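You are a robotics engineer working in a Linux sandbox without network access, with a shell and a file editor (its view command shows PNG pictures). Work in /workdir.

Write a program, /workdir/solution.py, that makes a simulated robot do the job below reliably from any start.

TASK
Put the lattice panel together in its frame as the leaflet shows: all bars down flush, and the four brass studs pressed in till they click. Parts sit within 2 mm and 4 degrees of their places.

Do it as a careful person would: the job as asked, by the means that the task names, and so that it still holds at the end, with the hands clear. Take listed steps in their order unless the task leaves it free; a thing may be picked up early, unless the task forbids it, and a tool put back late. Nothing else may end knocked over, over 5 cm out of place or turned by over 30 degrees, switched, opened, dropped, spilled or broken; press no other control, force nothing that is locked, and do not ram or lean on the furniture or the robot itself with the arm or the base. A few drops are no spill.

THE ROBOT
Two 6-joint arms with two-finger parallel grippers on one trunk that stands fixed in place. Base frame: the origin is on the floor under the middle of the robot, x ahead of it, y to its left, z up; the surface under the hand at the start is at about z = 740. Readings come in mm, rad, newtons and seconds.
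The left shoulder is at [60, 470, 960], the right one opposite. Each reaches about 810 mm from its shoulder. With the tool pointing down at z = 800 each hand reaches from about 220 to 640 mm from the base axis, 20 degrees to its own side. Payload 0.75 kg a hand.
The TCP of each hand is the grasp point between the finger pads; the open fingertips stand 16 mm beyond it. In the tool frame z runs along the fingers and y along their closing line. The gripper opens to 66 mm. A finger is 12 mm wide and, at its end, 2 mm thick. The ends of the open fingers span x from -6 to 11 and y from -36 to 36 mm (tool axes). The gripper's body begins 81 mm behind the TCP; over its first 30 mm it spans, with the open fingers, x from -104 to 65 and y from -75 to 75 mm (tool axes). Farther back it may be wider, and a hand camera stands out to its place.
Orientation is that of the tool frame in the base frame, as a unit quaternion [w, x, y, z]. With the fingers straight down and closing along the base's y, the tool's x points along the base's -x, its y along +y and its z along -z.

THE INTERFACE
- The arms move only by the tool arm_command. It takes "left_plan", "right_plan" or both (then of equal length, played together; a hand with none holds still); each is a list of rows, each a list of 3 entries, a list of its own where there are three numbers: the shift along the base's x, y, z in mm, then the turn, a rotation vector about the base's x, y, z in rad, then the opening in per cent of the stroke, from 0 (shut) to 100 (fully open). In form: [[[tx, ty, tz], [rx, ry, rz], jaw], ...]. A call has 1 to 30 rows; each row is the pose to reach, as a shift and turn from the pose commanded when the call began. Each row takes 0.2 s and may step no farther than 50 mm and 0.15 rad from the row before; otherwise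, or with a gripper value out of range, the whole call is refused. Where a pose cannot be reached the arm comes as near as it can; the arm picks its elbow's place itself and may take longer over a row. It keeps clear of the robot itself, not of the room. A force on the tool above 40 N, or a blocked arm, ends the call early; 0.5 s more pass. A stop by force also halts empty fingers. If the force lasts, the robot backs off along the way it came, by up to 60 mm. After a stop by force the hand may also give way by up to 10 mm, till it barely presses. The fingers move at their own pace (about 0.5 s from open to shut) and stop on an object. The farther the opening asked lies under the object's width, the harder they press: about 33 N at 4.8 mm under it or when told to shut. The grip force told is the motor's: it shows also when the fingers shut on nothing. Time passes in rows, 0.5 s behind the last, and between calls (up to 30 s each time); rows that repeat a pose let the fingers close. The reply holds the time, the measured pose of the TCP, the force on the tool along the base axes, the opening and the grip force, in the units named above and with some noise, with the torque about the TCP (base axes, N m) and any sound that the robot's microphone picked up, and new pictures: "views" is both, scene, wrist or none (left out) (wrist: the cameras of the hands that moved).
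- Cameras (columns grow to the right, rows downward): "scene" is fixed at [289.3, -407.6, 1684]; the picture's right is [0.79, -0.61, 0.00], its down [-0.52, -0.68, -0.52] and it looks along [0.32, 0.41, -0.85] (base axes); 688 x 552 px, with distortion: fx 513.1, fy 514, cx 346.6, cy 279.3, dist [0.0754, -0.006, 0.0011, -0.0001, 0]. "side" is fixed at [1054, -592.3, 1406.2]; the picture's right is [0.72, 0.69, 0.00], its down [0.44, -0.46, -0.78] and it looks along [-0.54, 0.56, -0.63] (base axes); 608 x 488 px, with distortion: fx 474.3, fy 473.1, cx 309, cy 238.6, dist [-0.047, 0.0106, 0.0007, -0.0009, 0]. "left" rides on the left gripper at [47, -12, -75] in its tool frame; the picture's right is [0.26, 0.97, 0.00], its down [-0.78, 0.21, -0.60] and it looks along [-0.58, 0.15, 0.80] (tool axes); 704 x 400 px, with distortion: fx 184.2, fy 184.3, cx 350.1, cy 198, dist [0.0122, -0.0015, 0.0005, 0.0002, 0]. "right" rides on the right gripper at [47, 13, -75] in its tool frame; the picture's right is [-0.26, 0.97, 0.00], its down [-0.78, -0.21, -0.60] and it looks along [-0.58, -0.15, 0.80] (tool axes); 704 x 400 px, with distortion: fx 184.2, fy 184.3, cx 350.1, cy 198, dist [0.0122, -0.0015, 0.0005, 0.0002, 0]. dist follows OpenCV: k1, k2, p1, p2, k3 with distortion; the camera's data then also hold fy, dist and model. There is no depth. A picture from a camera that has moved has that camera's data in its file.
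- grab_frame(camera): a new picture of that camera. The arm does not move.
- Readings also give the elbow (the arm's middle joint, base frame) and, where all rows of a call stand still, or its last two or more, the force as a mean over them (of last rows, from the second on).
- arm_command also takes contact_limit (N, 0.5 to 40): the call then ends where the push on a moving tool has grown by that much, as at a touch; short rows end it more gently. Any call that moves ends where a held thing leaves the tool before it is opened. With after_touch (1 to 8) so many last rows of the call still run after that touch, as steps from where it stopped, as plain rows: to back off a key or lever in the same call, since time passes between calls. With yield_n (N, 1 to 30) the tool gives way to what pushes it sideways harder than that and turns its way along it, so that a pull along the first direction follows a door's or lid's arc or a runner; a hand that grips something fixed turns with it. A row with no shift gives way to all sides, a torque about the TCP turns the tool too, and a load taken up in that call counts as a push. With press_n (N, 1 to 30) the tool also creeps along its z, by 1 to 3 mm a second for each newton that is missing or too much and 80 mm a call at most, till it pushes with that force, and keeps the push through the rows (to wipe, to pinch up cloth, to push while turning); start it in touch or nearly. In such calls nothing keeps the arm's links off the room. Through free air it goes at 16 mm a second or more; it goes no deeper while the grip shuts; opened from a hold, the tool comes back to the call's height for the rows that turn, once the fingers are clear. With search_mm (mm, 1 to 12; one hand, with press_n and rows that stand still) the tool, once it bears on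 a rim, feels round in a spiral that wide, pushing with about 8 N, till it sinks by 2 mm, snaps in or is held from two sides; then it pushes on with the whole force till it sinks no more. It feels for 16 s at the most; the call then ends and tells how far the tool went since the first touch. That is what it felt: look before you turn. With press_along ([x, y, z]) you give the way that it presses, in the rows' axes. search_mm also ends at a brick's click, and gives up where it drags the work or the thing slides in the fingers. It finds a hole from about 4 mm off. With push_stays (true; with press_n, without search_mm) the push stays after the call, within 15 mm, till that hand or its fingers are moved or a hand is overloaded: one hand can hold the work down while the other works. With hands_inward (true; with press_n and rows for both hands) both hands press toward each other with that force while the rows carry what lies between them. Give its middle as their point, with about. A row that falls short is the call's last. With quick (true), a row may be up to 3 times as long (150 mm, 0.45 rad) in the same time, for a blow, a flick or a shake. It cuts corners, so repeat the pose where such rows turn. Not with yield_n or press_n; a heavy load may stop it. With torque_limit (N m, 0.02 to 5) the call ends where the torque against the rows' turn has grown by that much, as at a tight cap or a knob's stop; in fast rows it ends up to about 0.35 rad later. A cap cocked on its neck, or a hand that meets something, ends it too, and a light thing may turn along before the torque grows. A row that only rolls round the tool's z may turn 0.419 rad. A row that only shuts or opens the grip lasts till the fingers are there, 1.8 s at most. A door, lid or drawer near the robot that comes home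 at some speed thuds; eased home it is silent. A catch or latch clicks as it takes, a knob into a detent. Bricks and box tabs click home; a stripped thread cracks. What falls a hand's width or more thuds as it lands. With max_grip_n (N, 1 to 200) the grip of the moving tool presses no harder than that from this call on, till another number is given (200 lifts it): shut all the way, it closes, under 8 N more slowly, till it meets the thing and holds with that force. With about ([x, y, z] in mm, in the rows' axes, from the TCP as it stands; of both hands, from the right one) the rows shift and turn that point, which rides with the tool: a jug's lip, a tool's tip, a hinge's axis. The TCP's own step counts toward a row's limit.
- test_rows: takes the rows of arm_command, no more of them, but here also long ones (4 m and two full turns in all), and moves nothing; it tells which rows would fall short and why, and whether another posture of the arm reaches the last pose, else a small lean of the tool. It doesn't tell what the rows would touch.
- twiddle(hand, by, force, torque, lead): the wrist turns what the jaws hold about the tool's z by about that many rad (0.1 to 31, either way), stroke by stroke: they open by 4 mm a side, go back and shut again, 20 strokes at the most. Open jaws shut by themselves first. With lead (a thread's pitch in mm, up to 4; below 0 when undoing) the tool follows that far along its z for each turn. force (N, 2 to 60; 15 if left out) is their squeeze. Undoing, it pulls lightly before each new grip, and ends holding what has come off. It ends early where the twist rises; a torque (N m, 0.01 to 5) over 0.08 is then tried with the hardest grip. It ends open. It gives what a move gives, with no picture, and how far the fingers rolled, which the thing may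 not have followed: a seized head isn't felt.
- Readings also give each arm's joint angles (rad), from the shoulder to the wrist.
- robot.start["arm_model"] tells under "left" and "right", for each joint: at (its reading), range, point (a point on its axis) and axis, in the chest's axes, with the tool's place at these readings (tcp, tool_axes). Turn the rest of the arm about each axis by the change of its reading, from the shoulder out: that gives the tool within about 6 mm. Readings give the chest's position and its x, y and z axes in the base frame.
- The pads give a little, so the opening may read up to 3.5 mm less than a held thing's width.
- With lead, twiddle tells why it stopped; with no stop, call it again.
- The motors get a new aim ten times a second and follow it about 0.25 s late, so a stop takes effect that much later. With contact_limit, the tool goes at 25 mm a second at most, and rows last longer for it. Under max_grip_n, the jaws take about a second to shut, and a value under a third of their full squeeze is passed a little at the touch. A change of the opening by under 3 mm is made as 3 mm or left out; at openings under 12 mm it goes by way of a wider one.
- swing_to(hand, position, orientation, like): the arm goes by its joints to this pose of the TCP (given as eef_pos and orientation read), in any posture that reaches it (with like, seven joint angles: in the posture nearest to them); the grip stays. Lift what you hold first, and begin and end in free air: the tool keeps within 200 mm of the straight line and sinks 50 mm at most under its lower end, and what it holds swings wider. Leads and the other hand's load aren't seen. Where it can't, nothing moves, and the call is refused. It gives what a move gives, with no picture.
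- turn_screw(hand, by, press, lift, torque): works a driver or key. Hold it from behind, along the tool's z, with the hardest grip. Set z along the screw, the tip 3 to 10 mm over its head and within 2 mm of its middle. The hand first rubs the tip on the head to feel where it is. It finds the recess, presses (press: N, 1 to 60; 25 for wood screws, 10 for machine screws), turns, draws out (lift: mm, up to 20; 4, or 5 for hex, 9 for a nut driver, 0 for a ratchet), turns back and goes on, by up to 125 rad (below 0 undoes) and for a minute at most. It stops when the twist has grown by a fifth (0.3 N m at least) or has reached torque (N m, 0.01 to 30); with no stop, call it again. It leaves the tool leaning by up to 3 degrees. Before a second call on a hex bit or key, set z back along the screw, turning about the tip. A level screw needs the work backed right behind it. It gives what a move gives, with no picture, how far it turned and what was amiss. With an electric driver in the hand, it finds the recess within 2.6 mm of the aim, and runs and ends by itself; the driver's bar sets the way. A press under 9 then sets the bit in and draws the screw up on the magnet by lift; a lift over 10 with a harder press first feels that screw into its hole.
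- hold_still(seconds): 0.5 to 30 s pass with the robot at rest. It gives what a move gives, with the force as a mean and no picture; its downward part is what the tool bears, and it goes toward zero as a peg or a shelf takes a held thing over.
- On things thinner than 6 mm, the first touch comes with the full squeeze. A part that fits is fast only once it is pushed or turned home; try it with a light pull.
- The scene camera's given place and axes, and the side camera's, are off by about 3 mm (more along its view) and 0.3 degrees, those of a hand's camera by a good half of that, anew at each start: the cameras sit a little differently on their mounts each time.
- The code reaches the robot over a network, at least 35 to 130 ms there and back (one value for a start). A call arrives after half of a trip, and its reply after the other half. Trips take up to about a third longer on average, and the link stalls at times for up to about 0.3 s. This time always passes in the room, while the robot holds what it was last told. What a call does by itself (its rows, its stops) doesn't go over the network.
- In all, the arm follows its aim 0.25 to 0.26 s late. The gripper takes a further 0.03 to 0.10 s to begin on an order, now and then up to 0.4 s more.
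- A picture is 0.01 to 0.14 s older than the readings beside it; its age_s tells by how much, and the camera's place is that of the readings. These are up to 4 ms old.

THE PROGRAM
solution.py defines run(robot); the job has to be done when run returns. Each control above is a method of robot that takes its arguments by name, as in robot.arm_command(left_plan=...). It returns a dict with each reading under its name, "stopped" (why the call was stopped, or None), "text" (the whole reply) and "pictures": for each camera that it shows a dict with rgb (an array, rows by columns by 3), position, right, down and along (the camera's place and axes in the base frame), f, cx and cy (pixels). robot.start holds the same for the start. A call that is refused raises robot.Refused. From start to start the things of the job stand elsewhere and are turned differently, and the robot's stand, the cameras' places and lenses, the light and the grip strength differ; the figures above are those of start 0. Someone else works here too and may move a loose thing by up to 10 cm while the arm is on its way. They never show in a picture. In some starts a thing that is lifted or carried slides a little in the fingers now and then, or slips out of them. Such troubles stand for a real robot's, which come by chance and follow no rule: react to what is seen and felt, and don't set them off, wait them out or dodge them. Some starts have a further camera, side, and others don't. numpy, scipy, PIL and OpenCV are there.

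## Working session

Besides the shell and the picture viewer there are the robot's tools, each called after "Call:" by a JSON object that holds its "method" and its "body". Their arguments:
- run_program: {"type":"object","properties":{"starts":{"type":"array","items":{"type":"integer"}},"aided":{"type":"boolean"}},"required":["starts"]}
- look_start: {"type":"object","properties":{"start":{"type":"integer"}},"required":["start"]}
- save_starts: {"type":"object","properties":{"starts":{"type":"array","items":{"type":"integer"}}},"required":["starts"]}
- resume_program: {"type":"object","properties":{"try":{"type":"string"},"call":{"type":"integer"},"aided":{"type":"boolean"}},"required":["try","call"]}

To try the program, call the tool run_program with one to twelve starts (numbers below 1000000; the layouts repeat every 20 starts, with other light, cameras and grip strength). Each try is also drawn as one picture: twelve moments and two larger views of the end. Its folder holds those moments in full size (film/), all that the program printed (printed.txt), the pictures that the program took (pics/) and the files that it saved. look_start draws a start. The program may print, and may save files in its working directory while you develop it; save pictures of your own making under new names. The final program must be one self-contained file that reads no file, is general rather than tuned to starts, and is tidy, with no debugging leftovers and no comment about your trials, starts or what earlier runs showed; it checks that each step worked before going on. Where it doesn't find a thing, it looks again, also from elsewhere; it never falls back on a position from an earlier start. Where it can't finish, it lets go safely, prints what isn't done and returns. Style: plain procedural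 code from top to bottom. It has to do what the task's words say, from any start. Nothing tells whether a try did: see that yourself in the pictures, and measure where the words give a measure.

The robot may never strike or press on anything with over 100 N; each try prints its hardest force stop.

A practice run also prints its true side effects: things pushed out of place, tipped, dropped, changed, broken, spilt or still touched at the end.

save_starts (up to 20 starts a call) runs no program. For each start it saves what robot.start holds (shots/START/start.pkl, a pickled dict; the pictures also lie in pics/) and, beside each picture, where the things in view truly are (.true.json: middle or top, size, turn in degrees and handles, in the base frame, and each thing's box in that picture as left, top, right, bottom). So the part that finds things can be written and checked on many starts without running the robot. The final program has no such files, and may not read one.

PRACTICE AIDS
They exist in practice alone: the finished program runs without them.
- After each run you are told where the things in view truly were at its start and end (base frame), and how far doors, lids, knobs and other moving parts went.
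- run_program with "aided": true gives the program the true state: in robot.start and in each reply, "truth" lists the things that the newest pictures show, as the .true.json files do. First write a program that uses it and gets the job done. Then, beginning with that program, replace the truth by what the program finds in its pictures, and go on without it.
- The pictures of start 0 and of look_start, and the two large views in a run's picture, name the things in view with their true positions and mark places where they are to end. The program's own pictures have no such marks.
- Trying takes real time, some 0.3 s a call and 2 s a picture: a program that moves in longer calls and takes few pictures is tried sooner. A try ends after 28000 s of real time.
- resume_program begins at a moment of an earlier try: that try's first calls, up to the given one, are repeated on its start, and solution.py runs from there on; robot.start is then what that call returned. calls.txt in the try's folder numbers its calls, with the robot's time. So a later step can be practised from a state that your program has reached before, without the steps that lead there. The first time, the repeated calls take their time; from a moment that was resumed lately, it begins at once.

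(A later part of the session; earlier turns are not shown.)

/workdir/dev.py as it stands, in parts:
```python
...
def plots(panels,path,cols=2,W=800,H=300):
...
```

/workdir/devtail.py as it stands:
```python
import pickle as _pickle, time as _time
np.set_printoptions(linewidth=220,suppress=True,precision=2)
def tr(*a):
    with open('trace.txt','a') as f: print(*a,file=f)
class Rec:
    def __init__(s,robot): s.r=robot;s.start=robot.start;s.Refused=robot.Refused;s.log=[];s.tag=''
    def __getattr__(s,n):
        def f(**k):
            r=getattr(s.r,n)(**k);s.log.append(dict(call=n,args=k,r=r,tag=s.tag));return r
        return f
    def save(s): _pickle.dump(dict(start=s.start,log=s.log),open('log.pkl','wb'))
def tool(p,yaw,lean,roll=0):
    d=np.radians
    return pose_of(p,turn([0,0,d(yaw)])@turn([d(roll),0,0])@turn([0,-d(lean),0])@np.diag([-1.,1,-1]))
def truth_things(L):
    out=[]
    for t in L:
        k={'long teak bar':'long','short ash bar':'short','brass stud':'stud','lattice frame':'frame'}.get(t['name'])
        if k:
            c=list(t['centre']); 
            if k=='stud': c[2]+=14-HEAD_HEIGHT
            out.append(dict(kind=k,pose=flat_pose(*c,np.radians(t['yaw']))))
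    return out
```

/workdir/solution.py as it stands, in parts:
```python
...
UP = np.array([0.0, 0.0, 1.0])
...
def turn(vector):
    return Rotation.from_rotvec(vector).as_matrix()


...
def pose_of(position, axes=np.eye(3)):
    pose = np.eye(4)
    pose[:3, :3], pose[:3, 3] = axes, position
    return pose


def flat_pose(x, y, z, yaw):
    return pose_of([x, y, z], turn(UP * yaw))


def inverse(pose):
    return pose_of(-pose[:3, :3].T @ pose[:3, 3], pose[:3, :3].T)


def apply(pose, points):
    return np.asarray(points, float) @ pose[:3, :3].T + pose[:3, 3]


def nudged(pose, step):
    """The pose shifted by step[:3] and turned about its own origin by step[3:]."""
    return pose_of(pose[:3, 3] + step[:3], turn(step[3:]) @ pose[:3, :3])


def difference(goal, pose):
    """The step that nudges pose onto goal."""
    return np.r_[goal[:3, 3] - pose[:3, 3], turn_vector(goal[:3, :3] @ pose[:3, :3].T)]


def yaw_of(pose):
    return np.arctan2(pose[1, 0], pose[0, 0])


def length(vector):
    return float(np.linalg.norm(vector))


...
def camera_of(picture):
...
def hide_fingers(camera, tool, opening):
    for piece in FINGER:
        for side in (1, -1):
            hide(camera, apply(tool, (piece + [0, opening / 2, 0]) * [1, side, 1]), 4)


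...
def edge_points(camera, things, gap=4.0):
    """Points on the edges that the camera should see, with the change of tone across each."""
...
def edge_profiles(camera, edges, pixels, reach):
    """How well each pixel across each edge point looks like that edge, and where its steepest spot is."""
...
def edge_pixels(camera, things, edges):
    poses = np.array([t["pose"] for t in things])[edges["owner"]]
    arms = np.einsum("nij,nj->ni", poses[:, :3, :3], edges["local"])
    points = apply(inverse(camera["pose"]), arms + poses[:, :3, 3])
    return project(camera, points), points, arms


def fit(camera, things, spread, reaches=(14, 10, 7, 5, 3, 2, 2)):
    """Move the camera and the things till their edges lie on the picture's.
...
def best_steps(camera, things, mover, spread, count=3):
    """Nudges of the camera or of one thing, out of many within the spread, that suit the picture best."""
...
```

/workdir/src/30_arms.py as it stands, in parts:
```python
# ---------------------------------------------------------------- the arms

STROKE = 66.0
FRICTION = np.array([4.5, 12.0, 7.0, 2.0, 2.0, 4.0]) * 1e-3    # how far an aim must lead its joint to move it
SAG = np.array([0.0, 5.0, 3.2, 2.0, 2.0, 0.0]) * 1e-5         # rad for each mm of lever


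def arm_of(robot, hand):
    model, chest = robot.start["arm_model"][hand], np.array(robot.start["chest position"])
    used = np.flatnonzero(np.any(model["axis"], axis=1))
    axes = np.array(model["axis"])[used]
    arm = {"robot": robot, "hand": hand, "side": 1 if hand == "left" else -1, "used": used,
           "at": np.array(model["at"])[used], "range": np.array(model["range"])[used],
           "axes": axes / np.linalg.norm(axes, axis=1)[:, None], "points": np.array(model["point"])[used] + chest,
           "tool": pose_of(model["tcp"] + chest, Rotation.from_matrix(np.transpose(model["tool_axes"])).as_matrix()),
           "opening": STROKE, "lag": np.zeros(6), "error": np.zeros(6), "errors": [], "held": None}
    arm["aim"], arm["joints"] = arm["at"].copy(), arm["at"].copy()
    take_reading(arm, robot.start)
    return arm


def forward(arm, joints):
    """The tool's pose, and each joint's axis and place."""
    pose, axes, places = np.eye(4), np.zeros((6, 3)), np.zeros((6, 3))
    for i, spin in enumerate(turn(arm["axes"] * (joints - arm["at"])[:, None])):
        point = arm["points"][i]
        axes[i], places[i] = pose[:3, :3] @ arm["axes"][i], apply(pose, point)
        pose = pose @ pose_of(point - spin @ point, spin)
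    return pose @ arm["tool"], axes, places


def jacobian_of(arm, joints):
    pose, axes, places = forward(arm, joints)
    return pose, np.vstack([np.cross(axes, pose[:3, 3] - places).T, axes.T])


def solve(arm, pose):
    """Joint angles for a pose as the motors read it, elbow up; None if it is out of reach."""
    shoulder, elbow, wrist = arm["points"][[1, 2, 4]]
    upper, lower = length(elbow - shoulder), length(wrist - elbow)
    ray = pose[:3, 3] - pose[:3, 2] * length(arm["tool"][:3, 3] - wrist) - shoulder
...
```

```bash
cd /workdir; python - <<'E'
s=open('src/30_arms.py').read()
head=s[:s.index('def arm_of')]
new='''# ---------------------------------------------------------------- the arms

STROKE = 66.0
TIP = 17.0                      # from the TCP to the fingertips
FRICTION = np.array([4.5, 12.0, 7.0, 2.0, 2.0, 4.0]) * 1e-3    # how far an aim must lead its joint to move it
SAG = np.array([0.0, 5.0, 3.2, 2.0, 2.0, 0.0]) * 1e-5         # rad for each mm of lever

# Likely errors of the readings: of each joint, then (shift and turn) of the shoulder's place, of the
# camera on its mount, and what is left over at one spot. An arm's "errors" are learnt from its pictures.
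ERROR_SIZES = np.r_[0.02, 0.012, 0.015, 0.05, 0.015, 0.05, np.repeat([4.0, 0.006, 2.0, 0.004, 0.5, 0.0025], 3)]


def arm_of(robot, hand):
    model, chest = robot.start["arm_model"][hand], np.array(robot.start["chest position"])
    used = np.flatnonzero(np.any(model["axis"], axis=1))
    axes = np.array(model["axis"])[used]
    arm = {"robot": robot, "hand": hand, "used": used,
           "at": np.array(model["at"])[used], "range": np.array(model["range"])[used],
           "axes": axes / np.linalg.norm(axes, axis=1)[:, None], "points": np.array(model["point"])[used] + chest,
           "tool": pose_of(model["tcp"] + chest, Rotation.from_matrix(np.transpose(model["tool_axes"])).as_matrix()),
           "opening": STROKE, "lag": np.zeros(6), "errors": np.zeros(24), "doubt": np.diag(ERROR_SIZES ** 2)}
    arm["forearm"] = length(arm["tool"][:3, 3] - arm["points"][4])
    take_reading(arm, robot.start)
    arm["mount"] = inverse(arm["read"]) @ camera_of(robot.start["pictures"][hand])["pose"]
    return arm


def forward(arm, joints):
    """The tool's pose by the arm's model, and each joint's axis and place."""
    pose, axes, places = np.eye(4), np.zeros((6, 3)), np.zeros((6, 3))
    for i, spin in enumerate(turn(arm["axes"] * (joints - arm["at"])[:, None])):
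        point = arm["points"][i]
        axes[i], places[i] = pose[:3, :3] @ arm["axes"][i], apply(pose, point)
        pose = pose @ pose_of(point - spin @ point, spin)
    return pose @ arm["tool"], axes, places


def jacobian_of(arm, joints):
    pose, axes, places = forward(arm, joints)
    return pose, np.vstack([np.cross(axes, pose[:3, 3] - places).T, axes.T])


def carried(offset):
    """Turns a nudge about one point into the same nudge about a point that lies offset from it."""
    matrix = np.eye(6)
    matrix[:3, 3:] = np.cross(np.eye(3), offset).T
    return matrix


def drift(arm, pose):
    return carried(pose[:3, 3] - arm["points"][1]) @ arm["errors"][6:12] + arm["errors"][18:]


def tool_pose(arm, joints=None):
    """Where the tool truly is at these readings (or at the latest)."""
    pose = forward(arm, (arm["joints"] if joints is None else joints) + arm["errors"][:6])[0]
    return nudged(pose, drift(arm, pose))


def solve(arm, goal):
    """The readings at which the tool is truly at the goal, elbow up; None if it is out of reach."""
    pose = nudged(goal, -drift(arm, goal))
    shoulder, elbow, wrist = arm["points"][[1, 2, 4]]
    upper, lower = length(elbow - shoulder), length(wrist - elbow)
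    ray = pose[:3, 3] - pose[:3, 2] * arm["forearm"] - shoulder
    if not 200 < length(ray) < upper + lower - 2:
        return None
    joints = arm["at"].copy()
    for sign, span in ((-1, wrist - shoulder), (1, ray)):
        reach = length(span)
        rise = np.arcsin(span[2] / reach) + np.arccos((upper ** 2 + reach ** 2 - lower ** 2) / (2 * upper * reach))
        bend = np.arccos((reach ** 2 - upper ** 2 - lower ** 2) / (2 * upper * lower))
        joints[:3] += sign * np.array([np.arctan2(span[1], span[0]) * arm["axes"][0, 2], -rise, bend])
    joints[3:] = 0
    rest = forward(arm, joints)[0][:3, :3].T @ pose[:3, :3]
    joints[3:] = np.arctan2(rest[1, 2], rest[0, 2]), np.arccos(rest[2, 2].clip(-1, 1)), np.arctan2(rest[2, 1], -rest[2, 0])
    joints[[3, 5]] *= arm["axes"][0, 2]
    reached, jacobian = jacobian_of(arm, joints)
    joints += np.linalg.solve(jacobian.T @ jacobian + 1e-4 * np.eye(6), jacobian.T @ difference(pose, reached)) - arm["errors"][:6]
    inside = np.all((joints > arm["range"][:, 0] + 0.04) & (joints < arm["range"][:, 1] - 0.04))
    return joints if inside else None


def sag(arm, joints):
    """How far each joint comes to rest beyond its aim."""
    pose, axes, places = forward(arm, joints)
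    weight_at = 0.75 * places[4] + 0.25 * pose[:3, 3]
    return -SAG * np.cross(axes, weight_at - places)[:, 2] + arm["lag"]


def take_reading(arm, reply):
    w, x, y, z = reply[arm["hand"] + "_orientation"]
    arm["read"] = pose_of(reply[arm["hand"] + "_eef_pos"], Rotation.from_quat([x, y, z, w]).as_matrix())
    joints = np.array(reply[arm["hand"] + "_joint angles"])[arm["used"]]
    pose, jacobian = jacobian_of(arm, joints)
    weights = np.array([3.0, 3.0, 3.0, 800.0, 800.0, 800.0])
    jacobian = jacobian * weights[:, None]
    arm["joints"] = joints + np.linalg.solve(jacobian.T @ jacobian + 1e6 * np.eye(6), jacobian.T @ (weights * difference(arm["read"], pose)))
    arm["gap"], arm["force"] = reply[arm["hand"] + "_opening"], np.array(reply[arm["hand"] + "_contact_force"])


def take_control(arm):
    """Give the arm an aim that is known, where it stands: rows are told from the last aim."""
    arm["aim"] = arm["joints"] - sag(arm, arm["joints"])
    pose, like = forward(arm, arm["aim"])[0], np.zeros(7)
    like[arm["used"]] = arm["aim"]
    x, y, z, w = Rotation.from_matrix(pose[:3, :3]).as_quat()
    take_reading(arm, arm["robot"].swing_to(hand=arm["hand"], position=pose[:3, 3].tolist(), orientation=[w, x, y, z], like=like.tolist()))


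def send(arm, aims, opening=None, **options):
    """Play joint aims, one a row. Tells whether the call ran to its end."""
    start = forward(arm, arm["aim"])[0]
    arm["opening"] = arm["opening"] if opening is None else opening
    steps = [difference(forward(arm, aim)[0], start) for aim in aims]
    rows = [[s[:3].tolist(), s[3:].tolist(), 100 * arm["opening"] / STROKE] for s in steps]
    reply = arm["robot"].arm_command(**{arm["hand"] + "_plan": rows}, **options)
    take_reading(arm, reply)
    arm["aim"], arm["reply"] = aims[-1].copy(), reply
    if reply["stopped"]:
        take_control(arm)
    return not reply["stopped"]


def drive(arm, path, speed=36.0, opening=None):
    """Take the joints along a path, leading each by its friction, and end with that lead taken off."""
    aims, here = [], arm["joints"]
    for goal in path:
        way = goal - here
        marks = [forward(arm, here + way * s)[0] for s in np.linspace(0, 1, 3)]
        step = 2 * np.max([np.abs(difference(a, b)) for a, b in zip(marks, marks[1:])], axis=0)
        count = int(np.ceil(max(length(step[:3]) / speed, length(step[3:]) / 0.11, 0.01)))
        lead = FRICTION * (way / (0.25 * FRICTION)).clip(-1, 1)
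        aims += [q - sag(arm, q) + lead for q in here + way * np.arange(1, count + 1)[:, None] / count]
        here = goal
    aims += [aims[-1], here - sag(arm, here)]
    return all(send(arm, aims[first:first + 30], opening) for first in range(0, len(aims), 30))


def path_between(arm, start, goal, count=None):
    """Joint angles that take the wrist along a straight line while the tool turns evenly; None if there are none."""
    wrists = [pose[:3, 3] - pose[:3, 2] * arm["forearm"] for pose in (start, goal)]
    spin = difference(goal, start)[3:]
    count = count or int(np.ceil(max(length(wrists[1] - wrists[0]) / 70, length(spin) / 0.22, 0.01)))
    path = []
    for share in np.arange(1, count + 1) / count:
        axes = turn(spin * share) @ start[:3, :3]
        path.append(solve(arm, pose_of(wrists[0] + (wrists[1] - wrists[0]) * share + axes[:, 2] * arm["forearm"], axes)))
        if path[-1] is None:
            return None
    return path


def move(arm, *goals, speed=36.0, opening=None):
    path, here = [], tool_pose(arm)
    for goal in goals:
        path, here = path + path_between(arm, here, goal), goal
    return drive(arm, path, speed, opening)


def grip(arm, opening):
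    return send(arm, [arm["aim"]] * 2, opening)
'''
open('src/30_arms.py','w').write(new)
open('src/40_look.py','w').write('''

# ---------------------------------------------------------------- looking

def spread_of(thing):
    """The ways in which a thing may lie off its believed pose."""
    sizes = {"fixed": (0, 0, 0, 0, 0, 0), "loose": (2, 2, 0, 0, 0, 0.015), "held": (1.5, 1, 1.5, 0.02, 0.02, 0.008),
             "set": (0.5, 0.5, 2, 0.02, 0.02, 0.003), "home": (0.4, 0.4, 0, 0, 0, 0.002)}[thing["state"]]
    axes = turn(UP * yaw_of(thing["pose"]))
    return (np.kron(np.eye(2), axes) * sizes)[:, np.flatnonzero(sizes)]


def look(arm, things):
    """Take a picture with the arm's camera; learn from it where the arm and the things in view are."""
    camera = camera_of(arm["robot"].grab_frame(camera=arm["hand"])["pictures"][arm["hand"]])
    errors, doubt = arm["errors"], arm["doubt"]
    errors[18:], doubt[18:], doubt[:, 18:] = 0, 0, 0
    doubt[18:, 18:] = np.diag(ERROR_SIZES[18:] ** 2)
    tool = tool_pose(arm)
    camera["pose"] = expected = tool @ nudged(arm["mount"], errors[12:18])
    hide_fingers(camera, tool, arm["gap"])
    at_camera = carried(expected[:3, 3] - tool[:3, 3])
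    effect = np.hstack([at_camera @ jacobian_of(arm, arm["joints"] + errors[:6])[1], carried(expected[:3, 3] - arm["points"][1]),
                        np.kron(np.eye(2), tool[:3, :3]), at_camera])
    prior = effect @ doubt @ effect.T
    spread = np.linalg.cholesky(prior)
    for thing in things:
        thing["held"] = thing.get("arm") is arm
        if thing["state"] == "held":
            thing["pose"] = tool_pose(thing["arm"]) @ thing["grip"]
        thing["spread"] = spread_of(thing)
    best = None
    for step in ([np.zeros(6)] if np.trace(prior[3:, 3:]) < 0.012 ** 2 else best_steps(camera, things, camera, spread)):
        trial = dict(camera, pose=nudged(expected, step)), [dict(thing) for thing in things]
        fit(*trial, spread, (10, 7, 5, 3, 2, 2))
        best = trial if best is None or trial[0]["match"] > best[0]["match"] else best
        if best[0]["match"] > 0.6:
            break
    camera, found = best
    if camera["match"] > 0.5:
        gain = doubt @ effect.T @ np.linalg.inv(prior)
        errors += gain @ difference(camera["pose"], expected)
        doubt += gain @ (camera["doubt"] - prior) @ gain.T
        for thing, now in zip(things, found):
            thing.update(seen=now["seen"], match=now["match"])
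            if now["seen"] > 15 and now["match"] > 0.45:
                thing["pose"] = now["pose"]
                if thing["held"]:
                    thing["grip"] = inverse(tool_pose(arm)) @ now["pose"]
    return camera, found
''')
E
cat >> devtail.py <<'E'
_n=[0]
def lookd(arm,things,tag=''):
    b=tool_pose(arm);t0=_time.time();c,f=look(arm,things);d=difference(tool_pose(arm),b)
    _n[0]+=1
    tr('LOOK',_n[0],tag,'seen',c['seen'],'match %.2f'%c['match'],'shift',d[:3],(d[3:]*1000).round(1),[(t['kind'][0]+t['state'][0],t['seen'],round(float(t['match']),2)) for t in f if t['seen']>15])
    cv2.imwrite('ov_%03d_%s.png'%(_n[0],tag),overlay(c,f,2));return c,f
def overlay(camera,things,sc=2,gap=3.0):
    im=np.clip(camera['image']*140,0,255)[:,:,::-1].astype(np.uint8).copy()
    im[camera['hidden'],0]=np.minimum(im[camera['hidden'],0],215)+40
    im=cv2.resize(im,None,fx=sc,fy=sc,interpolation=cv2.INTER_CUBIC)
    e=edge_points(camera,things,gap)
    if len(e['owner']):
        px=edge_pixels(camera,things,e)[0]; s,x=edge_profiles(camera,e,px,2)
        ok=((s>.3)&(np.abs(x)<1)).any(1)
        for p,o in zip(px,ok):
            cv2.circle(im,tuple((((p+.5)*sc-.5)*8).round().astype(int).tolist()),6,(0,255,0) if o else (255,0,255),-1,cv2.LINE_AA,3)
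    return im
def start_things(robot):
    th=truth_things(robot.start['truth'])
    th=[t for t in th if t['kind']!='frame']+[dict(kind='frame',pose=flat_pose(572,40,752,-np.pi/2))]
    for t in th: t['state']='fixed' if t['kind']=='frame' else 'loose'
    return th
def showtruth(robot):
    r=robot.grab_frame(camera='scene')
    tr('TRUTH',[(t['name'].split()[0],t['centre'],t['yaw']) for t in r.get('truth',[]) if 'bar' in t['name'] or 'stud' in t['name']])
E
cat > exp5.py <<'E'
def settle(a,goal,n=6,gain=0.5,tol=0):
    for i in range(n):
        q=solve(a,goal);a['robot'].tag='settle'
        drive(a,[q]);e=a['joints']-q;a['robot'].log[-1].update(goal=q,aim=a['aim'].copy(),joints=a['joints'],lag=a['lag'].copy(),h=a['hand'])
        d=difference(tool_pose(a),goal)
        tr('  settle',i,'dq',(e*1000).round(),'d',d[:3],(d[3:]*1000).round(1),'F',a['force'],'lag',(a['lag']*1000).round())
        a['lag']+=gain*e
POSES={'right':[([450,-150,900],30,10),([520,-380,815],0,20),([660,-380,815],0,35),([600,-220,815],0,35),([461,-113,815],40,20),([683,-113,815],30,42),([572,-65,815],0,28),([509,-44,815],90,25),([551,-44,815],90,38),([380,-44,815],90,30),([400,-300,900],0,0)],
 'left':[([450,150,900],-30,10),([400,420,815],-90,25),([600,420,815],-90,25),([700,380,815],-45,30),([572,145,815],0,20),([530,19,815],0,30),
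  ([461,193,815],-35,20),([683,193,815],-25,35),([461,-113,815],-55,40),([593,124,815],-90,35),([380,124,815],-90,30),([400,300,900],0,0)]}
def run(robot):
    robot=Rec(robot)
    try:
        things=start_things(robot)
        for h in ('right','left'):
            a=arm_of(robot,h);take_control(a)
            for p in POSES[h]:
                T=tool(*p)
                if solve(a,T) is None: tr('unreachable',p);continue
                a['lag'][:]=0
                robot.tag='go';move(a,T,opening=30);q=solve(a,T);robot.log[-1].update(goal=q,aim=a['aim'].copy(),joints=a['joints'],lag=a['lag'].copy(),h=h)
                tr(h,p,'q',q,'dq',((a['joints']-q)*1000).round(),difference(tool_pose(a),T)[:3],a['force'])
                robot.tag='look';lookd(a,things,h)
                settle(a,T,4)
                settle(a,nudged(T,np.array([0,0,-12,0,0,0])),3)
    finally: robot.save()
E
cat src/[0-4]*.py devtail.py exp5.py > solution.py
```

```text
(no output)
```

Call:
{"method": "run_program", "body": {"starts": [3], "aided": true}}

```text
start 3: the program ran to its end; ended at 265 s after 209 calls; force stops 0; side effects: none; picture: runs/008_start3/film.png
truly, at the start (base frame, mm): long teak bar middle [604.0, -181.0, 752.0], turned -3.0 degrees; long teak bar middle [585.0, -221.0, 752.0], turned 1.0 degrees; long teak bar middle [586.0, -265.0, 752.0], turned 0.0 degrees; long teak bar middle [620.0, -320.0, 752.0], turned 3.0 degrees; short ash bar middle [448.0, 380.0, 752.0], turned -77.0 degrees; short ash bar middle [533.0, 420.0, 752.0], turned -89.0 degrees; short ash bar middle [576.0, 347.0, 752.0], turned -91.0 degrees; short ash bar middle [612.0, 369.0, 752.0], turned -90.0 degrees; short ash bar middle [649.0, 353.0, 752.0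], turned -93.0 degrees; short ash bar middle [702.0, 376.0, 752.0], turned -89.0 degrees; brass stud middle [509.0, -380.0, 758.0], turned -90.0 degrees; brass stud middle [561.0, -380.0, 758.0], turned -90.0 degrees; brass stud middle [613.0, -380.0, 758.0], turned -90.0 degrees; brass stud middle [665.0, -380.0, 758.0], turned -90.0 degrees; lattice frame middle [572.0, 40.0, 752.0], turned -90.0 degrees
truly, at the end (base frame, mm): long teak bar middle [604.0, -181.0, 752.0], turned -3.0 degrees; long teak bar middle [585.0, -221.0, 752.0], turned 1.0 degrees; long teak bar middle [586.0, -265.0, 752.0], turned 0.0 degrees; long teak bar middle [620.0, -320.0, 752.0], turned 3.0 degrees; short ash bar middle [448.0, 380.0, 752.0], turned -77.0 degrees; short ash bar middle [533.0, 420.0, 752.0], turned -89.0 degrees; short ash bar middle [576.0, 347.0, 752.0], turned -91.0 degrees; short ash bar middle [612.0, 369.0, 752.0], turned -90.0 degrees; short ash bar middle [649.0, 353.0, 752.0], turned -93.0 degrees; short ash bar middle [702.0, 376.0, 752.0], turned -89.0 degrees; brass stud middle [509.0, -380.0, 758.0], turned -90.0 degrees; brass stud middle [561.0, -380.0, 758.0], turned -90.0 degrees; brass stud middle [613.0, -380.0, 758.0], turned -90.0 degrees; brass stud middle [665.0, -380.0, 758.0], turned -90.0 degrees; lattice frame middle [572.0, 40.0, 752.0], turned -90.0 degrees; tool tray middle [395.0, -700.0, 757.0], turned -90.0 degrees
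```

```bash
cd /workdir; cut -c1-190 runs/008*/trace.txt | head -100
```

```text
right ([450, -150, 900], 30, 10) q [ 0.7   0.47  1.46 -0.03  1.05  0.19] dq [ -5. -16.   7.   4.   5.  -1.] [-0.51 -2.85  5.5 ] [-0.6  0.  -0.1]
LOOK 1 right seen 1267 match 0.81 shift [-0.23  0.9   2.08] [ -2.1 -23.8 -68.1] [('ll', 59, 0.9), ('ll', 139, 0.86), ('ll', 179, 0.85), ('ll', 181, 0.89), ('sl', 69, 0.9), ('sl', 77, 0.87), 
  settle 0 dq [ -4. -13.  10.   2.   2.   2.] d [-1.15 -2.95  3.31] [ 1.9  0.8 -6.1] F [-3.7 -3.9 -0.2] lag [0. 0. 0. 0. 0. 0.]
  settle 1 dq [ 1. -1. -1.  0. -4. -2.] d [0.67 1.04 0.84] [ 3.5 -4.5  2.3] F [ 1.9  3.  -0.2] lag [-2. -7.  5.  1.  1.  1.]
  settle 2 dq [ 1. -0. -1.  1.  2. -0.] d [-0.46  0.64  0.55] [1.  0.9 0.6] F [ 1.   0.3 -1. ] lag [-1. -7.  4.  1. -1.  0.]
  settle 3 dq [ 1. -0. -2. -2.  6.  0.] d [-0.52 -0.56  0.51] [-4.4  2.1  0.9] F [-5.1 -4.8 -0.8] lag [-1. -7.  4.  2.  0.  0.]
  settle 0 dq [ 1.  4. -9.  2. -1.  1.] d [1.6  2.29 0.93] [ 5.7 -3.7 -0.5] F [4.6 3.7 0.5] lag [-1. -7.  3.  1.  3.  0.]
  settle 1 dq [ 1.  3. -0. -1. -4.  0.] d [ 0.47  0.55 -1.13] [ 0.6 -1.9  0.8] F [ 3.6  3.8 -0.6] lag [-0. -5. -1.  2.  3.  0.]
  settle 2 dq [ 1.  2. -0. -3.  1.  2.] d [-0.11 -0.27 -1.14] [-3.9  0.6  0. ] F [ 2.2  1.3 -0.6] lag [-0. -4. -1.  1.  0.  1.]
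right ([520, -380, 815], 0, 20) q [ 0.21  0.45  1.87 -0.12  0.51  0.26] dq [ -1. -11.   3.  -5.   2.   9.] [ 0.34 -1.01  4.2 ] [2.  0.2 0. ]
LOOK 2 right seen 1014 match 0.81 shift [-0.62  0.75  1.07] [-2.9 -0.   1.1] [('ll', 170, 0.72), ('ll', 215, 0.85), ('ll', 193, 0.86), ('ll', 168, 0.86), ('sl', 30, 1.0), ('sl', 27, 0.63), (
  settle 0 dq [ 1. -7.  4. -3.  9.  7.] d [-2.07 -0.61  1.57] [-1.9  5.  -4.9] F [-0.9 -0.4 -1.4] lag [0. 0. 0. 0. 0. 0.]
  settle 1 dq [ -2.  -3.  -1.   9.   8. -12.] d [-0.86 -0.44  0.89] [0.4 5.5 2.7] F [-5.8 -0.8 -1.3] lag [ 0. -3.  2. -2.  4.  4.]
  settle 2 dq [-2. -3. -1. -1. -6. -6.] d [ 2.   -0.31  2.03] [-0.4 -9.5  5.6] F [-1.5 -1.3 -0.3] lag [-1. -5.  2.  3.  8. -2.]
  settle 3 dq [ 3.  2. -1. -4.  1. 10.] d [-0.12  0.98 -0.78] [ 0.3  1.1 -4.2] F [-0.4  0.8 -0.8] lag [-1. -6.  1.  2.  5. -5.]
  settle 0 dq [ 2. -3. -2. -6.  1.  2.] d [0.87 0.84 1.69] [-2.5 -4.4  4.7] F [0.8 0.  0.6] lag [ 0. -5.  1.  0.  6. -0.]
  settle 1 dq [ 2. -2.  2. -2. -2.  2.] d [-0.05  0.67  0.55] [ 0.3 -2.6  1.3] F [ 0.9 -0.8  0.6] lag [ 1. -6. -0. -3.  6.  1.]
  settle 2 dq [ 1. -1.  1.  1. -1.  3.] d [-0.23  0.4   0.13] [ 1.8 -0.7 -2.3] F [-1.7 -0.5 -0.1] lag [ 2. -7.  1. -3.  5.  1.]
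right ([660, -380, 815], 0, 35) q [ 0.17  0.74  1.42 -0.22  0.41  0.3 ] dq [-5. -9. -3. 11. 12. -7.] [ 0.5  -2.99  4.92] [-5.3 -0.9  0. ]
LOOK 3 right seen 653 match 0.81 shift [ 0.62  0.26 -1.14] [-0.9  1.5  0.1] [('ll', 103, 0.9), ('ll', 139, 0.76), ('ll', 165, 0.84), ('ll', 181, 0.8), ('sl', 27, 0.85), ('sl', 38, 0.66)]
  settle 0 dq [-3. -3. -8.  3. 11. -4.] d [ 1.44 -1.92  3.35] [-1.  0. -4.] F [-0.1 -0.9  0.3] lag [0. 0. 0. 0. 0. 0.]
  settle 1 dq [-0. -3. -1.  0.  1. -2.] d [ 0.48 -0.08  1.78] [-0.7 -2.5  1.1] F [0.3 0.3 1. ] lag [-2. -1. -4.  2.  5. -2.]
  settle 2 dq [-0. -2.  1. -9. -1.  8.] d [ 0.32 -0.65  1.15] [-1.9 -3.  -2.1] F [-2.  -0.9  1.1] lag [-2. -3. -4.  2.  6. -3.]
  settle 3 dq [  0.  -2.   1.  10.   2. -13.] d [-0.52  0.65  0.51] [0.6 2.1 4.8] F [ 2.8  0.3 -0.2] lag [-2. -4. -4. -3.  6.  1.]
  settle 0 dq [ 0. -4. -1.  4.  4. -4.] d [0.17 0.15 2.45] [ 0.4 -0.5  0. ] F [-1.4 -1.1  0.8] lag [-2. -5. -3.  3.  6. -5.]
  settle 1 dq [-0. -2. -1. -4. -4.  1.] d [1.24 0.12 1.79] [-0.5 -6.9  2. ] F [ 5.4  0.9 -1.2] lag [-2. -7. -4.  4.  9. -7.]
  settle 2 dq [ 0. -2.  6.  6.  0. -1.] d [-1.95  0.18 -1.31] [ 2.9  5.5 -2.1] F [-6.3 -0.8  0.3] lag [-2. -8. -4.  3.  6. -7.]
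right ([600, -220, 815], 0, 35) q [ 0.52  0.73  1.43 -0.58  0.53  0.9 ] dq [  1.  -7.   2.  15.   5. -15.] [-1.3   0.77  2.41] [-6.1 -2.6 -0.4]
LOOK 4 right seen 1416 match 0.73 shift [-0.98 -0.69 -1.05] [1.8 3.9 1.1] [('ll', 166, 0.78), ('ll', 250, 0.62), ('ll', 220, 0.89), ('ll', 263, 0.74), ('sl', 45, 0.31), ('sl', 35, 0.34), ('s
  settle 0 dq [ -1.  -6.  -1.  14.   2. -17.] d [0.18 0.36 3.21] [3.  0.8 4. ] F [-0.4 -0.6 -0.9] lag [0. 0. 0. 0. 0. 0.]
  settle 1 dq [-1. -4. -1.  7.  5. -5.] d [-0.02 -0.2   2.13] [ 1.6  1.2 -2.4] F [ 0.4 -0.6 -1. ] lag [-1. -3. -0.  7.  1. -9.]
  settle 2 dq [ 0. -2. -1. -6. -1. 10.] d [1.06 0.18 2.06] [ 3.6 -6.  -4.4] F [ 1.4  1.6 -0.8] lag [ -1.  -5.  -1.  11.   3. -11.]
  settle 3 dq [-0. -2. -0.  0.  5.  1.] d [-0.07 -0.68  1.03] [-1.4  0.7 -3.6] F [-1.7 -1.6  0.5] lag [-1. -6. -1.  8.  3. -6.]
  settle 0 dq [ 0. -1.  4. -5. -1.  2.] d [-0.54 -0.38 -0.14] [-2.5 -0.7  1.8] F [-1.6 -0.6 -0.2] lag [-1. -7. -1.  8.  5. -5.]
  settle 1 dq [ 0. -2.  3. -0.  0.  2.] d [-0.88 -0.38 -0.28] [ 0.1  1.8 -1.8] F [-4.7 -2.9  0.4] lag [-1. -8.  0.  5.  5. -4.]
  settle 2 dq [ 0.  0. -5. -1.  1.  1.] d [1.39 0.75 1.62] [ 1.6 -4.2 -0.4] F [-0.2 -0.1  1.4] lag [-1. -9.  2.  5.  5. -3.]
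right ([461, -113, 815], 40, 20) q [ 0.72  0.61  1.55  0.02  0.63 -0.05] dq [ 4.  3. -1. -6. -1.  8.] [-0.88  1.03 -1.2 ] [-0.2 -0.1 -1.6]
LOOK 5 right seen 1240 match 0.78 shift [ 0.53 -0.92 -0.66] [-0.6  0.8 -1.7] [('ll', 171, 0.65), ('ll', 277, 0.76), ('ll', 294, 0.85), ('ll', 196, 0.8), ('sl', 65, 0.8), ('ff', 237, 0.79)]
  settle 0 dq [-0.  1. -0. -2.  1. -2.] d [-0.05 -0.39 -0.44] [-2.8  0.2  2.5] F [ 3.   1.9 -2. ] lag [0. 0. 0. 0. 0. 0.]
  settle 1 dq [ 0.  1. -0.  3. -2.  2.] d [-0.06  0.64 -0.06] [ 3.7  1.1 -3.5] F [ 3.4  2.  -1.4] lag [-0.  0. -0. -1.  1. -1.]
  settle 2 dq [-0.  1. -0. -4.  6.  4.] d [-0.44 -1.09 -0.63] [-5.2  3.4 -2.1] F [-1.4 -3.  -1.6] lag [ 0.  1. -0.  1. -0. -0.]
  settle 3 dq [ 0.  1. -2. -2. -0. -2.] d [ 0.32  0.22 -0.16] [-1.2 -1.6  2.8] F [ 0.4 -1.4 -1.5] lag [-0.  1. -0. -1.  3.  2.]
  settle 0 dq [ 1. -3. -4. -0. -3.  6.] d [1.56 1.87 2.8 ] [ 8.1 -5.9 -5. ] F [-0.2  0.9  0. ] lag [ 0.  2. -1. -2.  3.  1.]
  settle 1 dq [ 0. -2. -2. -5.  6. -4.] d [ 0.27 -0.39  1.21] [-5.  -1.8  6.1] F [ 2.1  3.5 -1. ] lag [ 0.  0. -3. -2.  1.  4.]
  settle 2 dq [ 0. -2.  7.  4.  4. -4.] d [-2.5  -1.63 -1.48] [-4.9  7.6  1.9] F [-0.7 -1.4 -1. ] lag [ 0. -1. -4. -4.  4.  2.]
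right ([683, -113, 815], 30, 42) q [ 0.51  1.11  0.72  0.04  0.59 -0.1 ] dq [  5. -16.   7. -10.   6.   9.] [-1.63  2.06  7.16] [-14.2  -7.8   1.6]
LOOK 6 right seen 1027 match 0.79 shift [-0.28 -0.03 -0.58] [ 1.5  0.4 -1.1] [('ll', 182, 0.84), ('ll', 160, 0.76), ('ll', 47, 0.98), ('sl', 29, 0.76), ('sl', 63, 0.79), ('ff', 544, 0.77)]
  settle 0 dq [  3. -10.   4.  -6.   6.   7.] d [-1.01  0.96  4.71] [-1.6 -0.6 -0.6] F [-12.1  -7.6   1.5] lag [0. 0. 0. 0. 0. 0.]
  settle 1 dq [ 2. -2. -1. -4.  3.  4.] d [-0.34  0.7   1.58] [-0.9 -0.3 -0.3] F [-2.8 -0.9  1.1] lag [ 1. -5.  2. -3.  3.  3.]
  settle 2 dq [-3. -2.  5.  2. -4. -7.] d [ 0.78 -1.72 -0.16] [-1.6 -2.6  1.8] F [-0.2 -0.5 -0.8] lag [ 2. -6.  1. -5.  5.  5.]
  settle 3 dq [ 0. -2. -9. -3. 10. -0.] d [0.78 0.19 3.84] [-2.  -1.8  1.1] F [-13.   -7.5   1.4] lag [ 1. -7.  4. -4.  3.  2.]
  settle 0 dq [ 0.  5. -4.  5.  1. -2.] d [-0.17  0.58 -1.55] [ 2.6  2.9 -0.1] F [-11.4  -6.4   1.3] lag [ 1. -8. -1. -5.  8.  2.]
  settle 1 dq [  0.   6. -12.   5.  -3.  -2.] d [1.75 1.82 1.56] [ 7.7 -6.9  0.4] F [ 2.7  2.3 -0.8] lag [ 1. -6. -3. -3.  8.  1.]
  settle 2 dq [ 0.  4.  2. -2.  6.  2.] d [-1.72 -1.05 -4.57] [-6.4 10.3 -0.8] F [-5.8 -2.9 -0.3] lag [ 1. -3. -9. -0.  7. -0.]
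right ([572, -65, 815], 0, 28) q [ 0.76  1.05  0.74 -0.36  1.03  0.83] dq [  9. -10.   2.   0.   3.  -0.] [-3.25  4.99  5.69] [-6.  -6.5  1. ]
LOOK 7 right seen 1420 match 0.79 shift [-0.07  0.03 -0.16] [-2.2 -1.7  0.8] [('ll', 282, 0.81), ('ll', 200, 0.87), ('ll', 171, 0.86), ('ll', 144, 0.57), ('sl', 29, 0.9), ('sl', 30, 0.13), (
  settle 0 dq [  2. -10.  -0.   2.   6.   0.] d [-0.56  1.11  5.75] [ 4.4 -1.8 -1.4] F [-10.1 -10.4   1. ] lag [0. 0. 0. 0. 0. 0.]
  settle 1 dq [ 2. -9.  5.  0. -7.  0.] d [-0.07  1.98  4.09] [ 7.5 -6.2  3.8] F [ 5.1  5.5 -0.5] lag [ 1. -5. -0.  1.  3.  0.]
  settle 2 dq [ 1. -1.  4. -3. -1.  1.] d [-0.72  0.06 -0.44] [-2.8 -0.3  1.6] F [4.5 3.8 0.8] lag [ 2. -9.  3.  1. -0.  0.]
  settle 3 dq [-0. -1.  3. -1. -2.  1.] d [-0.12 -0.41 -0.35] [-0.4  0.1 -0.8] F [3.6 4.1 0.1] lag [  2. -10.   4.   0.  -1.   1.]
  settle 0 dq [-0.  4. -1. -1.  1. -2.] d [-0.15 -0.64 -1.96] [-4.2  1.9  1. ] F [ 2.9  2.7 -1. ] lag [  2. -10.   6.  -0.  -2.   2.]
  settle 1 dq [-0.  3. -0.  8.  1.  1.] d [-1.18  0.18 -2.13] [ 3.8  8.  -3.5] F [-3.6 -4.1 -0.6] lag [ 2. -8.  6. -1. -1.  1.]
  settle 2 dq [ -0.   3. -21.   2.   9.  -6.] d [2.29 2.09 5.1 ] [ 5.  -6.4  1.7] F [-1.2 -1.2  0.5] lag [ 2. -7.  5.  3. -0.  1.]
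right ([509, -44, 815], 90, 25) q [ 0.64  0.95  0.92  0.44  1.04 -1.19] dq [-0. -2.  4. -2.  1.  6.] [-0.44 -0.91 -0.32] [ 3.8  1.8 -1. ]
LOOK 8 right seen 769 match 0.73 shift [0.37 0.13 0.13] [-0.5  2.3 -0.5] [('sl', 31, 0.55), ('sl', 24, 0.62), ('sl', 25, 0.72), ('sl', 16, 0.81), ('ff', 660, 0.74)]
  settle 0 dq [-1.  1. -3. -3.  7.  6.] d [-0.19 -0.81  0.05] [-4.2  4.8 -2.5] F [-4.4 -3.5 -1.9] lag [0. 0. 0. 0. 0. 0.]
  settle 1 dq [-1.  1. -9. -3. 11.  5.] d [ 0.34 -0.19  1.86] [-2.1  2.8  0. ] F [-4.4 -2.7 -0.6] lag [-0.  1. -2. -1.  4.  3.]
  settle 2 dq [-0.  1. -7. -3. -1.  3.] d [1.83 0.6  1.34] [ 1.8 -5.3 -2.5] F [-1.9 -1.3 -0.4] lag [-1.  1. -6. -3.  9.  5.]
  settle 3 dq [-0.  1.  4. -2. -1.  1.] d [-0.48 -1.04 -2.11] [-4.1  2.  -0.8] F [-5.4 -3.5 -1.6] lag [-1.  2. -9. -4.  9.  7.]
  settle 0 dq [ -0.  -9.   4.   5.  -2. -12.] d [0.21 0.84 4.29] [ 7.1 -7.4  8.2] F [-6.  -4.4  1.2] lag [-1.  2. -7. -5.  8.  7.]
  settle 1 dq [-0. -3. -0. -4. -3.  2.] d [1.3  0.06 1.83] [ 0.6 -6.3 -2. ] F [3.3 2.2 0.7] lag [-1. -2. -5. -3.  7.  1.]
  settle 2 dq [ 0. -3. -0. -4.  1.  2.] d [ 0.42 -0.07  1.65] [-1.1 -3.5  0.4] F [-3.2 -1.8  0.4] lag [-1. -4. -6. -5.  5.  2.]
right ([551, -44, 815], 90, 38) q [ 0.54  1.05  0.81  0.71  1.02 -1.41] dq [ -2.  -2. -12. -14.  13.  12.] [ 1.92 -1.85  3.75] [-4.  -2.8  0.2]
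LOOK 9 right seen 716 match 0.73 shift [-0.14  0.16 -0.02] [ 0.5 -1.  -0.1] [('sl', 29, 0.38), ('sl', 20, 0.55), ('sl', 19, 0.68), ('ff', 622, 0.76)]
  settle 0 dq [ -1.   1. -11.  -8.   9.   6.] d [ 1.28 -0.59  2.49] [-3.1 -1.7  1.5] F [ 2.2  0.5 -0.7] lag [0. 0. 0. 0. 0. 0.]
  settle 1 dq [ 1. -0. 10. -6. -2.  4.] d [-1.87 -1.35 -3.79] [-9.1  6.3 -1.4] F [-1.5 -1.4 -1.7] lag [-1.  0. -6. -4.  5.  3.]
  settle 2 dq [ 1.  0. -1.  3.  1. -4.] d [-0.58  0.88  0.39] [ 2.8 -0.1  3.4] F [-7.5 -2.6 -0.3] lag [-0.  0. -1. -7.  4.  5.]
  settle 3 dq [ 1.  0. -3.  1.  3. -1.] d [-0.3   0.74  0.81] [ 1.4 -0.4  2.9] F [-4.9 -3.  -1.5] lag [ 0.  0. -1. -5.  4.  3.]
  settle 0 dq [ 1. -4. -5. -5.  0.  6.] d [1.38 0.71 3.97] [ 0.8 -6.4 -2. ] F [ 3.2  1.7 -0.2] lag [ 1.  1. -3. -4.  6.  3.]
  settle 1 dq [ 1. -1. -0. -1.  4. -3.] d [-0.7   0.2   0.57] [-0.7 -0.4  5.1] F [-3.5 -1.  -0.8] lag [ 1. -2. -5. -7.  6.  6.]
  settle 2 dq [-1. -1.  0.  2. -8. -2.] d [1.81 0.27 0.85] [ 4.1 -6.6 -4.7] F [ 8.7  6.2 -0.8] lag [ 1. -2. -5. -7.  8.  4.]
right ([380, -44, 815], 90, 30) q [ 0.78  0.61  1.62  0.69  0.63 -1.36] dq [ 6. -2. -4. -5. -1.  4.] [-0.9   2.56  1.87] [ 3.5  3.9 -1. ]
LOOK 10 right seen 500 match 0.79 shift [ 0.13 -0.21 -0.31] [0.  1.4 0.8] [('sl', 42, 0.76), ('sl', 16, 0.69), ('ff', 442, 0.79)]
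  settle 0 dq [ 2. -1.  1. -5.  6.  4.] d [-1.72 -0.43 -0.28] [-4.8  3.8  4.9] F [-2.2 -1.4 -0.8] lag [0. 0. 0. 0. 0. 0.]
  settle 1 dq [-1. -1. -0.  2. -3. -1.] d [0.99 0.38 0.75] [ 2.9 -3.  -2.6] F [ 2.5  2.2 -0.1] lag [ 1. -0.  0. -3.  3.  2.]
  settle 2 dq [-0. -1. -0. -2.  2.  2.] d [-0.1  -0.17  0.41] [-0.9  0.8  0.4] F [-3.2 -2.5 -1.3] lag [ 1. -1.  0. -2.  1.  1.]
  settle 3 dq [-0. -1. -0. -2.  2.  2.] d [-0.15 -0.13  0.52] [-0.7  0.8  0.5] F [-3.5 -3.  -0.6] lag [ 0. -1. -0. -3.  2.  2.]
  settle 0 dq [-0. -1. -3. -6.  8.  3.] d [-0.14 -0.1   0.91] [-2.4  1.7  4.7] F [-2.1 -0.2  0.4] lag [ 0. -2. -0. -4.  4.  3.]
  settle 1 dq [-0. -1. -4.  1. -3.  0.] d [1.55 1.14 1.62] [ 4.3 -4.5 -2.4] F [ 0.  -1.1  0.5] lag [ 0. -2. -2. -7.  8.  5.]
  settle 2 dq [ 0. -0.  0.  1. -5.  0.] d [0.91 0.32 0.32] [ 1.9 -3.5 -3.1] F [ 0.2 -0.5 -1. ] lag [ 0. -3. -4. -6.  6.  5.]
right ([400, -300, 900], 0, 0) q [0.45 0.2  1.87 0.04 1.08 0.37] dq [-2. -1. -6. -0.  3.  1.] [1.7  0.07 2.04] [ 1.9 -0.2 -0.1]
LOOK 11 right seen 656 match 0.79 shift [-0.29  0.27  0.06] [-0.5 -0.8 -0.3] [('ll', 31, 0.94), ('ll', 32, 0.91), ('ll', 70, 0.94), ('ll', 147, 0.76), ('ff', 341, 0.79)]
  settle 0 dq [ 0. -0. -5.  0.  6. -3.] d [0.37 0.3  1.36] [-0.   0.9  3.4] F [-1.5 -0.6 -0.9] lag [0. 0. 0. 0. 0. 0.]
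  settle 1 dq [-0. -1. -3.  1. -3.  2.] d [1.54 0.86 1.05] [ 3.6 -5.9 -2.8] F [2.2 1.2 0.6] lag [ 0. -0. -2.  0.  3. -2.]
  settle 2 dq [-0. -0.  4. -4.  1.  2.] d [-1.08 -1.29 -0.91] [-4.7  2.6 -0.8] F [ 0.2  0.2 -0.6] lag [-0. -0. -4.  1.  1. -1.]
  settle 3 dq [-0. -1.  4.  1. -5.  2.] d [-0.34 -0.18 -0.58] [ 1.3 -1.6 -2.8] F [-1.7  0.  -2.4] lag [-0. -1. -2. -1.  2.  1.]
  settle 0 dq [ -0.   8. -13.   1.   4.  -5.] d [2.87 1.49 0.42] [ 1.  -0.6  4. ] F [ 2.6  2.6 -0.1] lag [-0. -1.  0. -1. -1.  2.]
  settle 1 dq [-0. -1.  0.  1. -3. -5.] d [0.4  0.27 0.3 ] [ 1.9 -2.8  4.2] F [ 5.7  2.8 -0.5] lag [-0.  3. -6. -1.  1. -1.]
  settle 2 dq [-0. -1.  1.  1.  1.  3.] d [-0.31 -0.09  0.25] [ 0.3  0.6 -3.3] F [ 2.3  0.8 -1.9] lag [-0.  2. -6. -0.  0. -3.]
left ([450, 150, 900], -30, 10) q [ 0.7   0.47  1.45 -0.03  1.05  0.19] dq [-2. -3. -6.  2. -1.  0.] [ 2.   -0.85  3.08] [ 3.3 -2.   1.8]
```

```bash
cd /workdir; cat > an10.py <<'E'
exec(open('dev.py').read())
D=pickle.load(open('runs/008_start3/log.pkl','rb'))
class R: start=D['start']
P=[]
for h in ('right','left'):
    a=arm_of(R,h);L=[e for e in D['log'] if e.get('h')==h and 'goal' in e]
    X=[];T=[];G=[];G2=[]
    for e in L:
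        q=e['joints'];pose,J=jacobian_of(a,q);r=e['r']
        w=np.r_[np.array(r[h+'_contact_force'])/1000,r[h+'_wrist_torque']]
        _,ax,pl=forward(a,q)
        X.append((q-e['aim'])*1000);T.append(J.T@w);G.append(-np.cross(ax,pl[4]-pl)[:,2]);G2.append(-np.cross(ax,pose[:3,3]-pl[4])[:,2])
    X,T,G,G2=map(np.array,(X,T,G,G2))
    for j in range(6):
        A=np.c_[T[:,j],G[:,j],G2[:,j],np.ones(len(X))];x=np.linalg.lstsq(A,X[:,j],rcond=1e-6)[0]
        A2=np.c_[G[:,j],G2[:,j]];x2=np.linalg.lstsq(A2,X[:,j],rcond=1e-6)[0]
        print(h,j,'mrad/Nm %.1f'%x[0],'sag e-5',x[1:3]*100,'c %.1f'%x[3],'res %.1f'%(X[:,j]-A@x).std(),'tau range',np.percentile(T[:,j],[2,50,98]),'| plain',x2*100,'%.1f'%(X[:,j]-A2@x2).std())
        if h=='right':P.append((f'j{j}',[(T[:,j][np.argsort(T[:,j])],(X[:,j]-A[:,1:]@x[1:])[np.argsort(T[:,j])])]))
plots(P,'pics/k.png')
E
python an10.py
```

```text
right 0 mrad/Nm 0.1 sag e-5 [0. 0.] c 0.2 res 2.1 tau range [-0.8  -0.06  0.85] | plain [0. 0.] 2.1
right 1 mrad/Nm 1.8 sag e-5 [ 4.99 -3.7 ] c -1.6 res 4.0 tau range [-0.98  0.3   1.72] | plain [ 4.76 -3.4 ] 4.2
right 2 mrad/Nm 0.7 sag e-5 [1.11 0.78] c 3.6 res 5.1 tau range [-1.98  0.37  2.71] | plain [2.34 1.58] 5.1
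right 3 mrad/Nm 6.0 sag e-5 [66433.86     8.89] c 5.1 res 4.0 tau range [-0.23 -0.03  0.23] | plain [2428.28    8.2 ] 4.2
right 4 mrad/Nm 2.6 sag e-5 [0.   2.53] c 2.9 res 3.3 tau range [-1.23  0.18  2.  ] | plain [0.   7.32] 4.0
right 5 mrad/Nm 12.5 sag e-5 [-33088.09 -15146.63] c 0.8 res 4.4 tau range [-0.09 -0.01  0.09] | plain [-29817.2  -11671.31] 4.5
left 0 mrad/Nm 0.1 sag e-5 [0. 0.] c 0.1 res 1.8 tau range [-1.39  0.07  1.12] | plain [0. 0.] 1.8
left 1 mrad/Nm -0.2 sag e-5 [ 4.47 -2.34] c -0.4 res 5.3 tau range [-1.    0.42  1.75] | plain [ 4.38 -2.29] 5.3
left 2 mrad/Nm 1.4 sag e-5 [2.09 0.84] c 2.8 res 7.1 tau range [-2.37  0.44  3.02] | plain [3.26 1.42] 7.3
left 3 mrad/Nm 4.6 sag e-5 [-5613.61     3.83] c -2.4 res 3.4 tau range [-0.31 -0.    0.25] | plain [585.77   5.71] 3.5
left 4 mrad/Nm 0.8 sag e-5 [-0.    2.78] c 1.6 res 4.8 tau range [-2.5   0.18  2.03] | plain [0.   4.65] 4.9
left 5 mrad/Nm -8.1 sag e-5 [-2195.94  2140.73] c 0.7 res 3.9 tau range [-0.07  0.    0.09] | plain [-664.87 4430.47] 3.9
```

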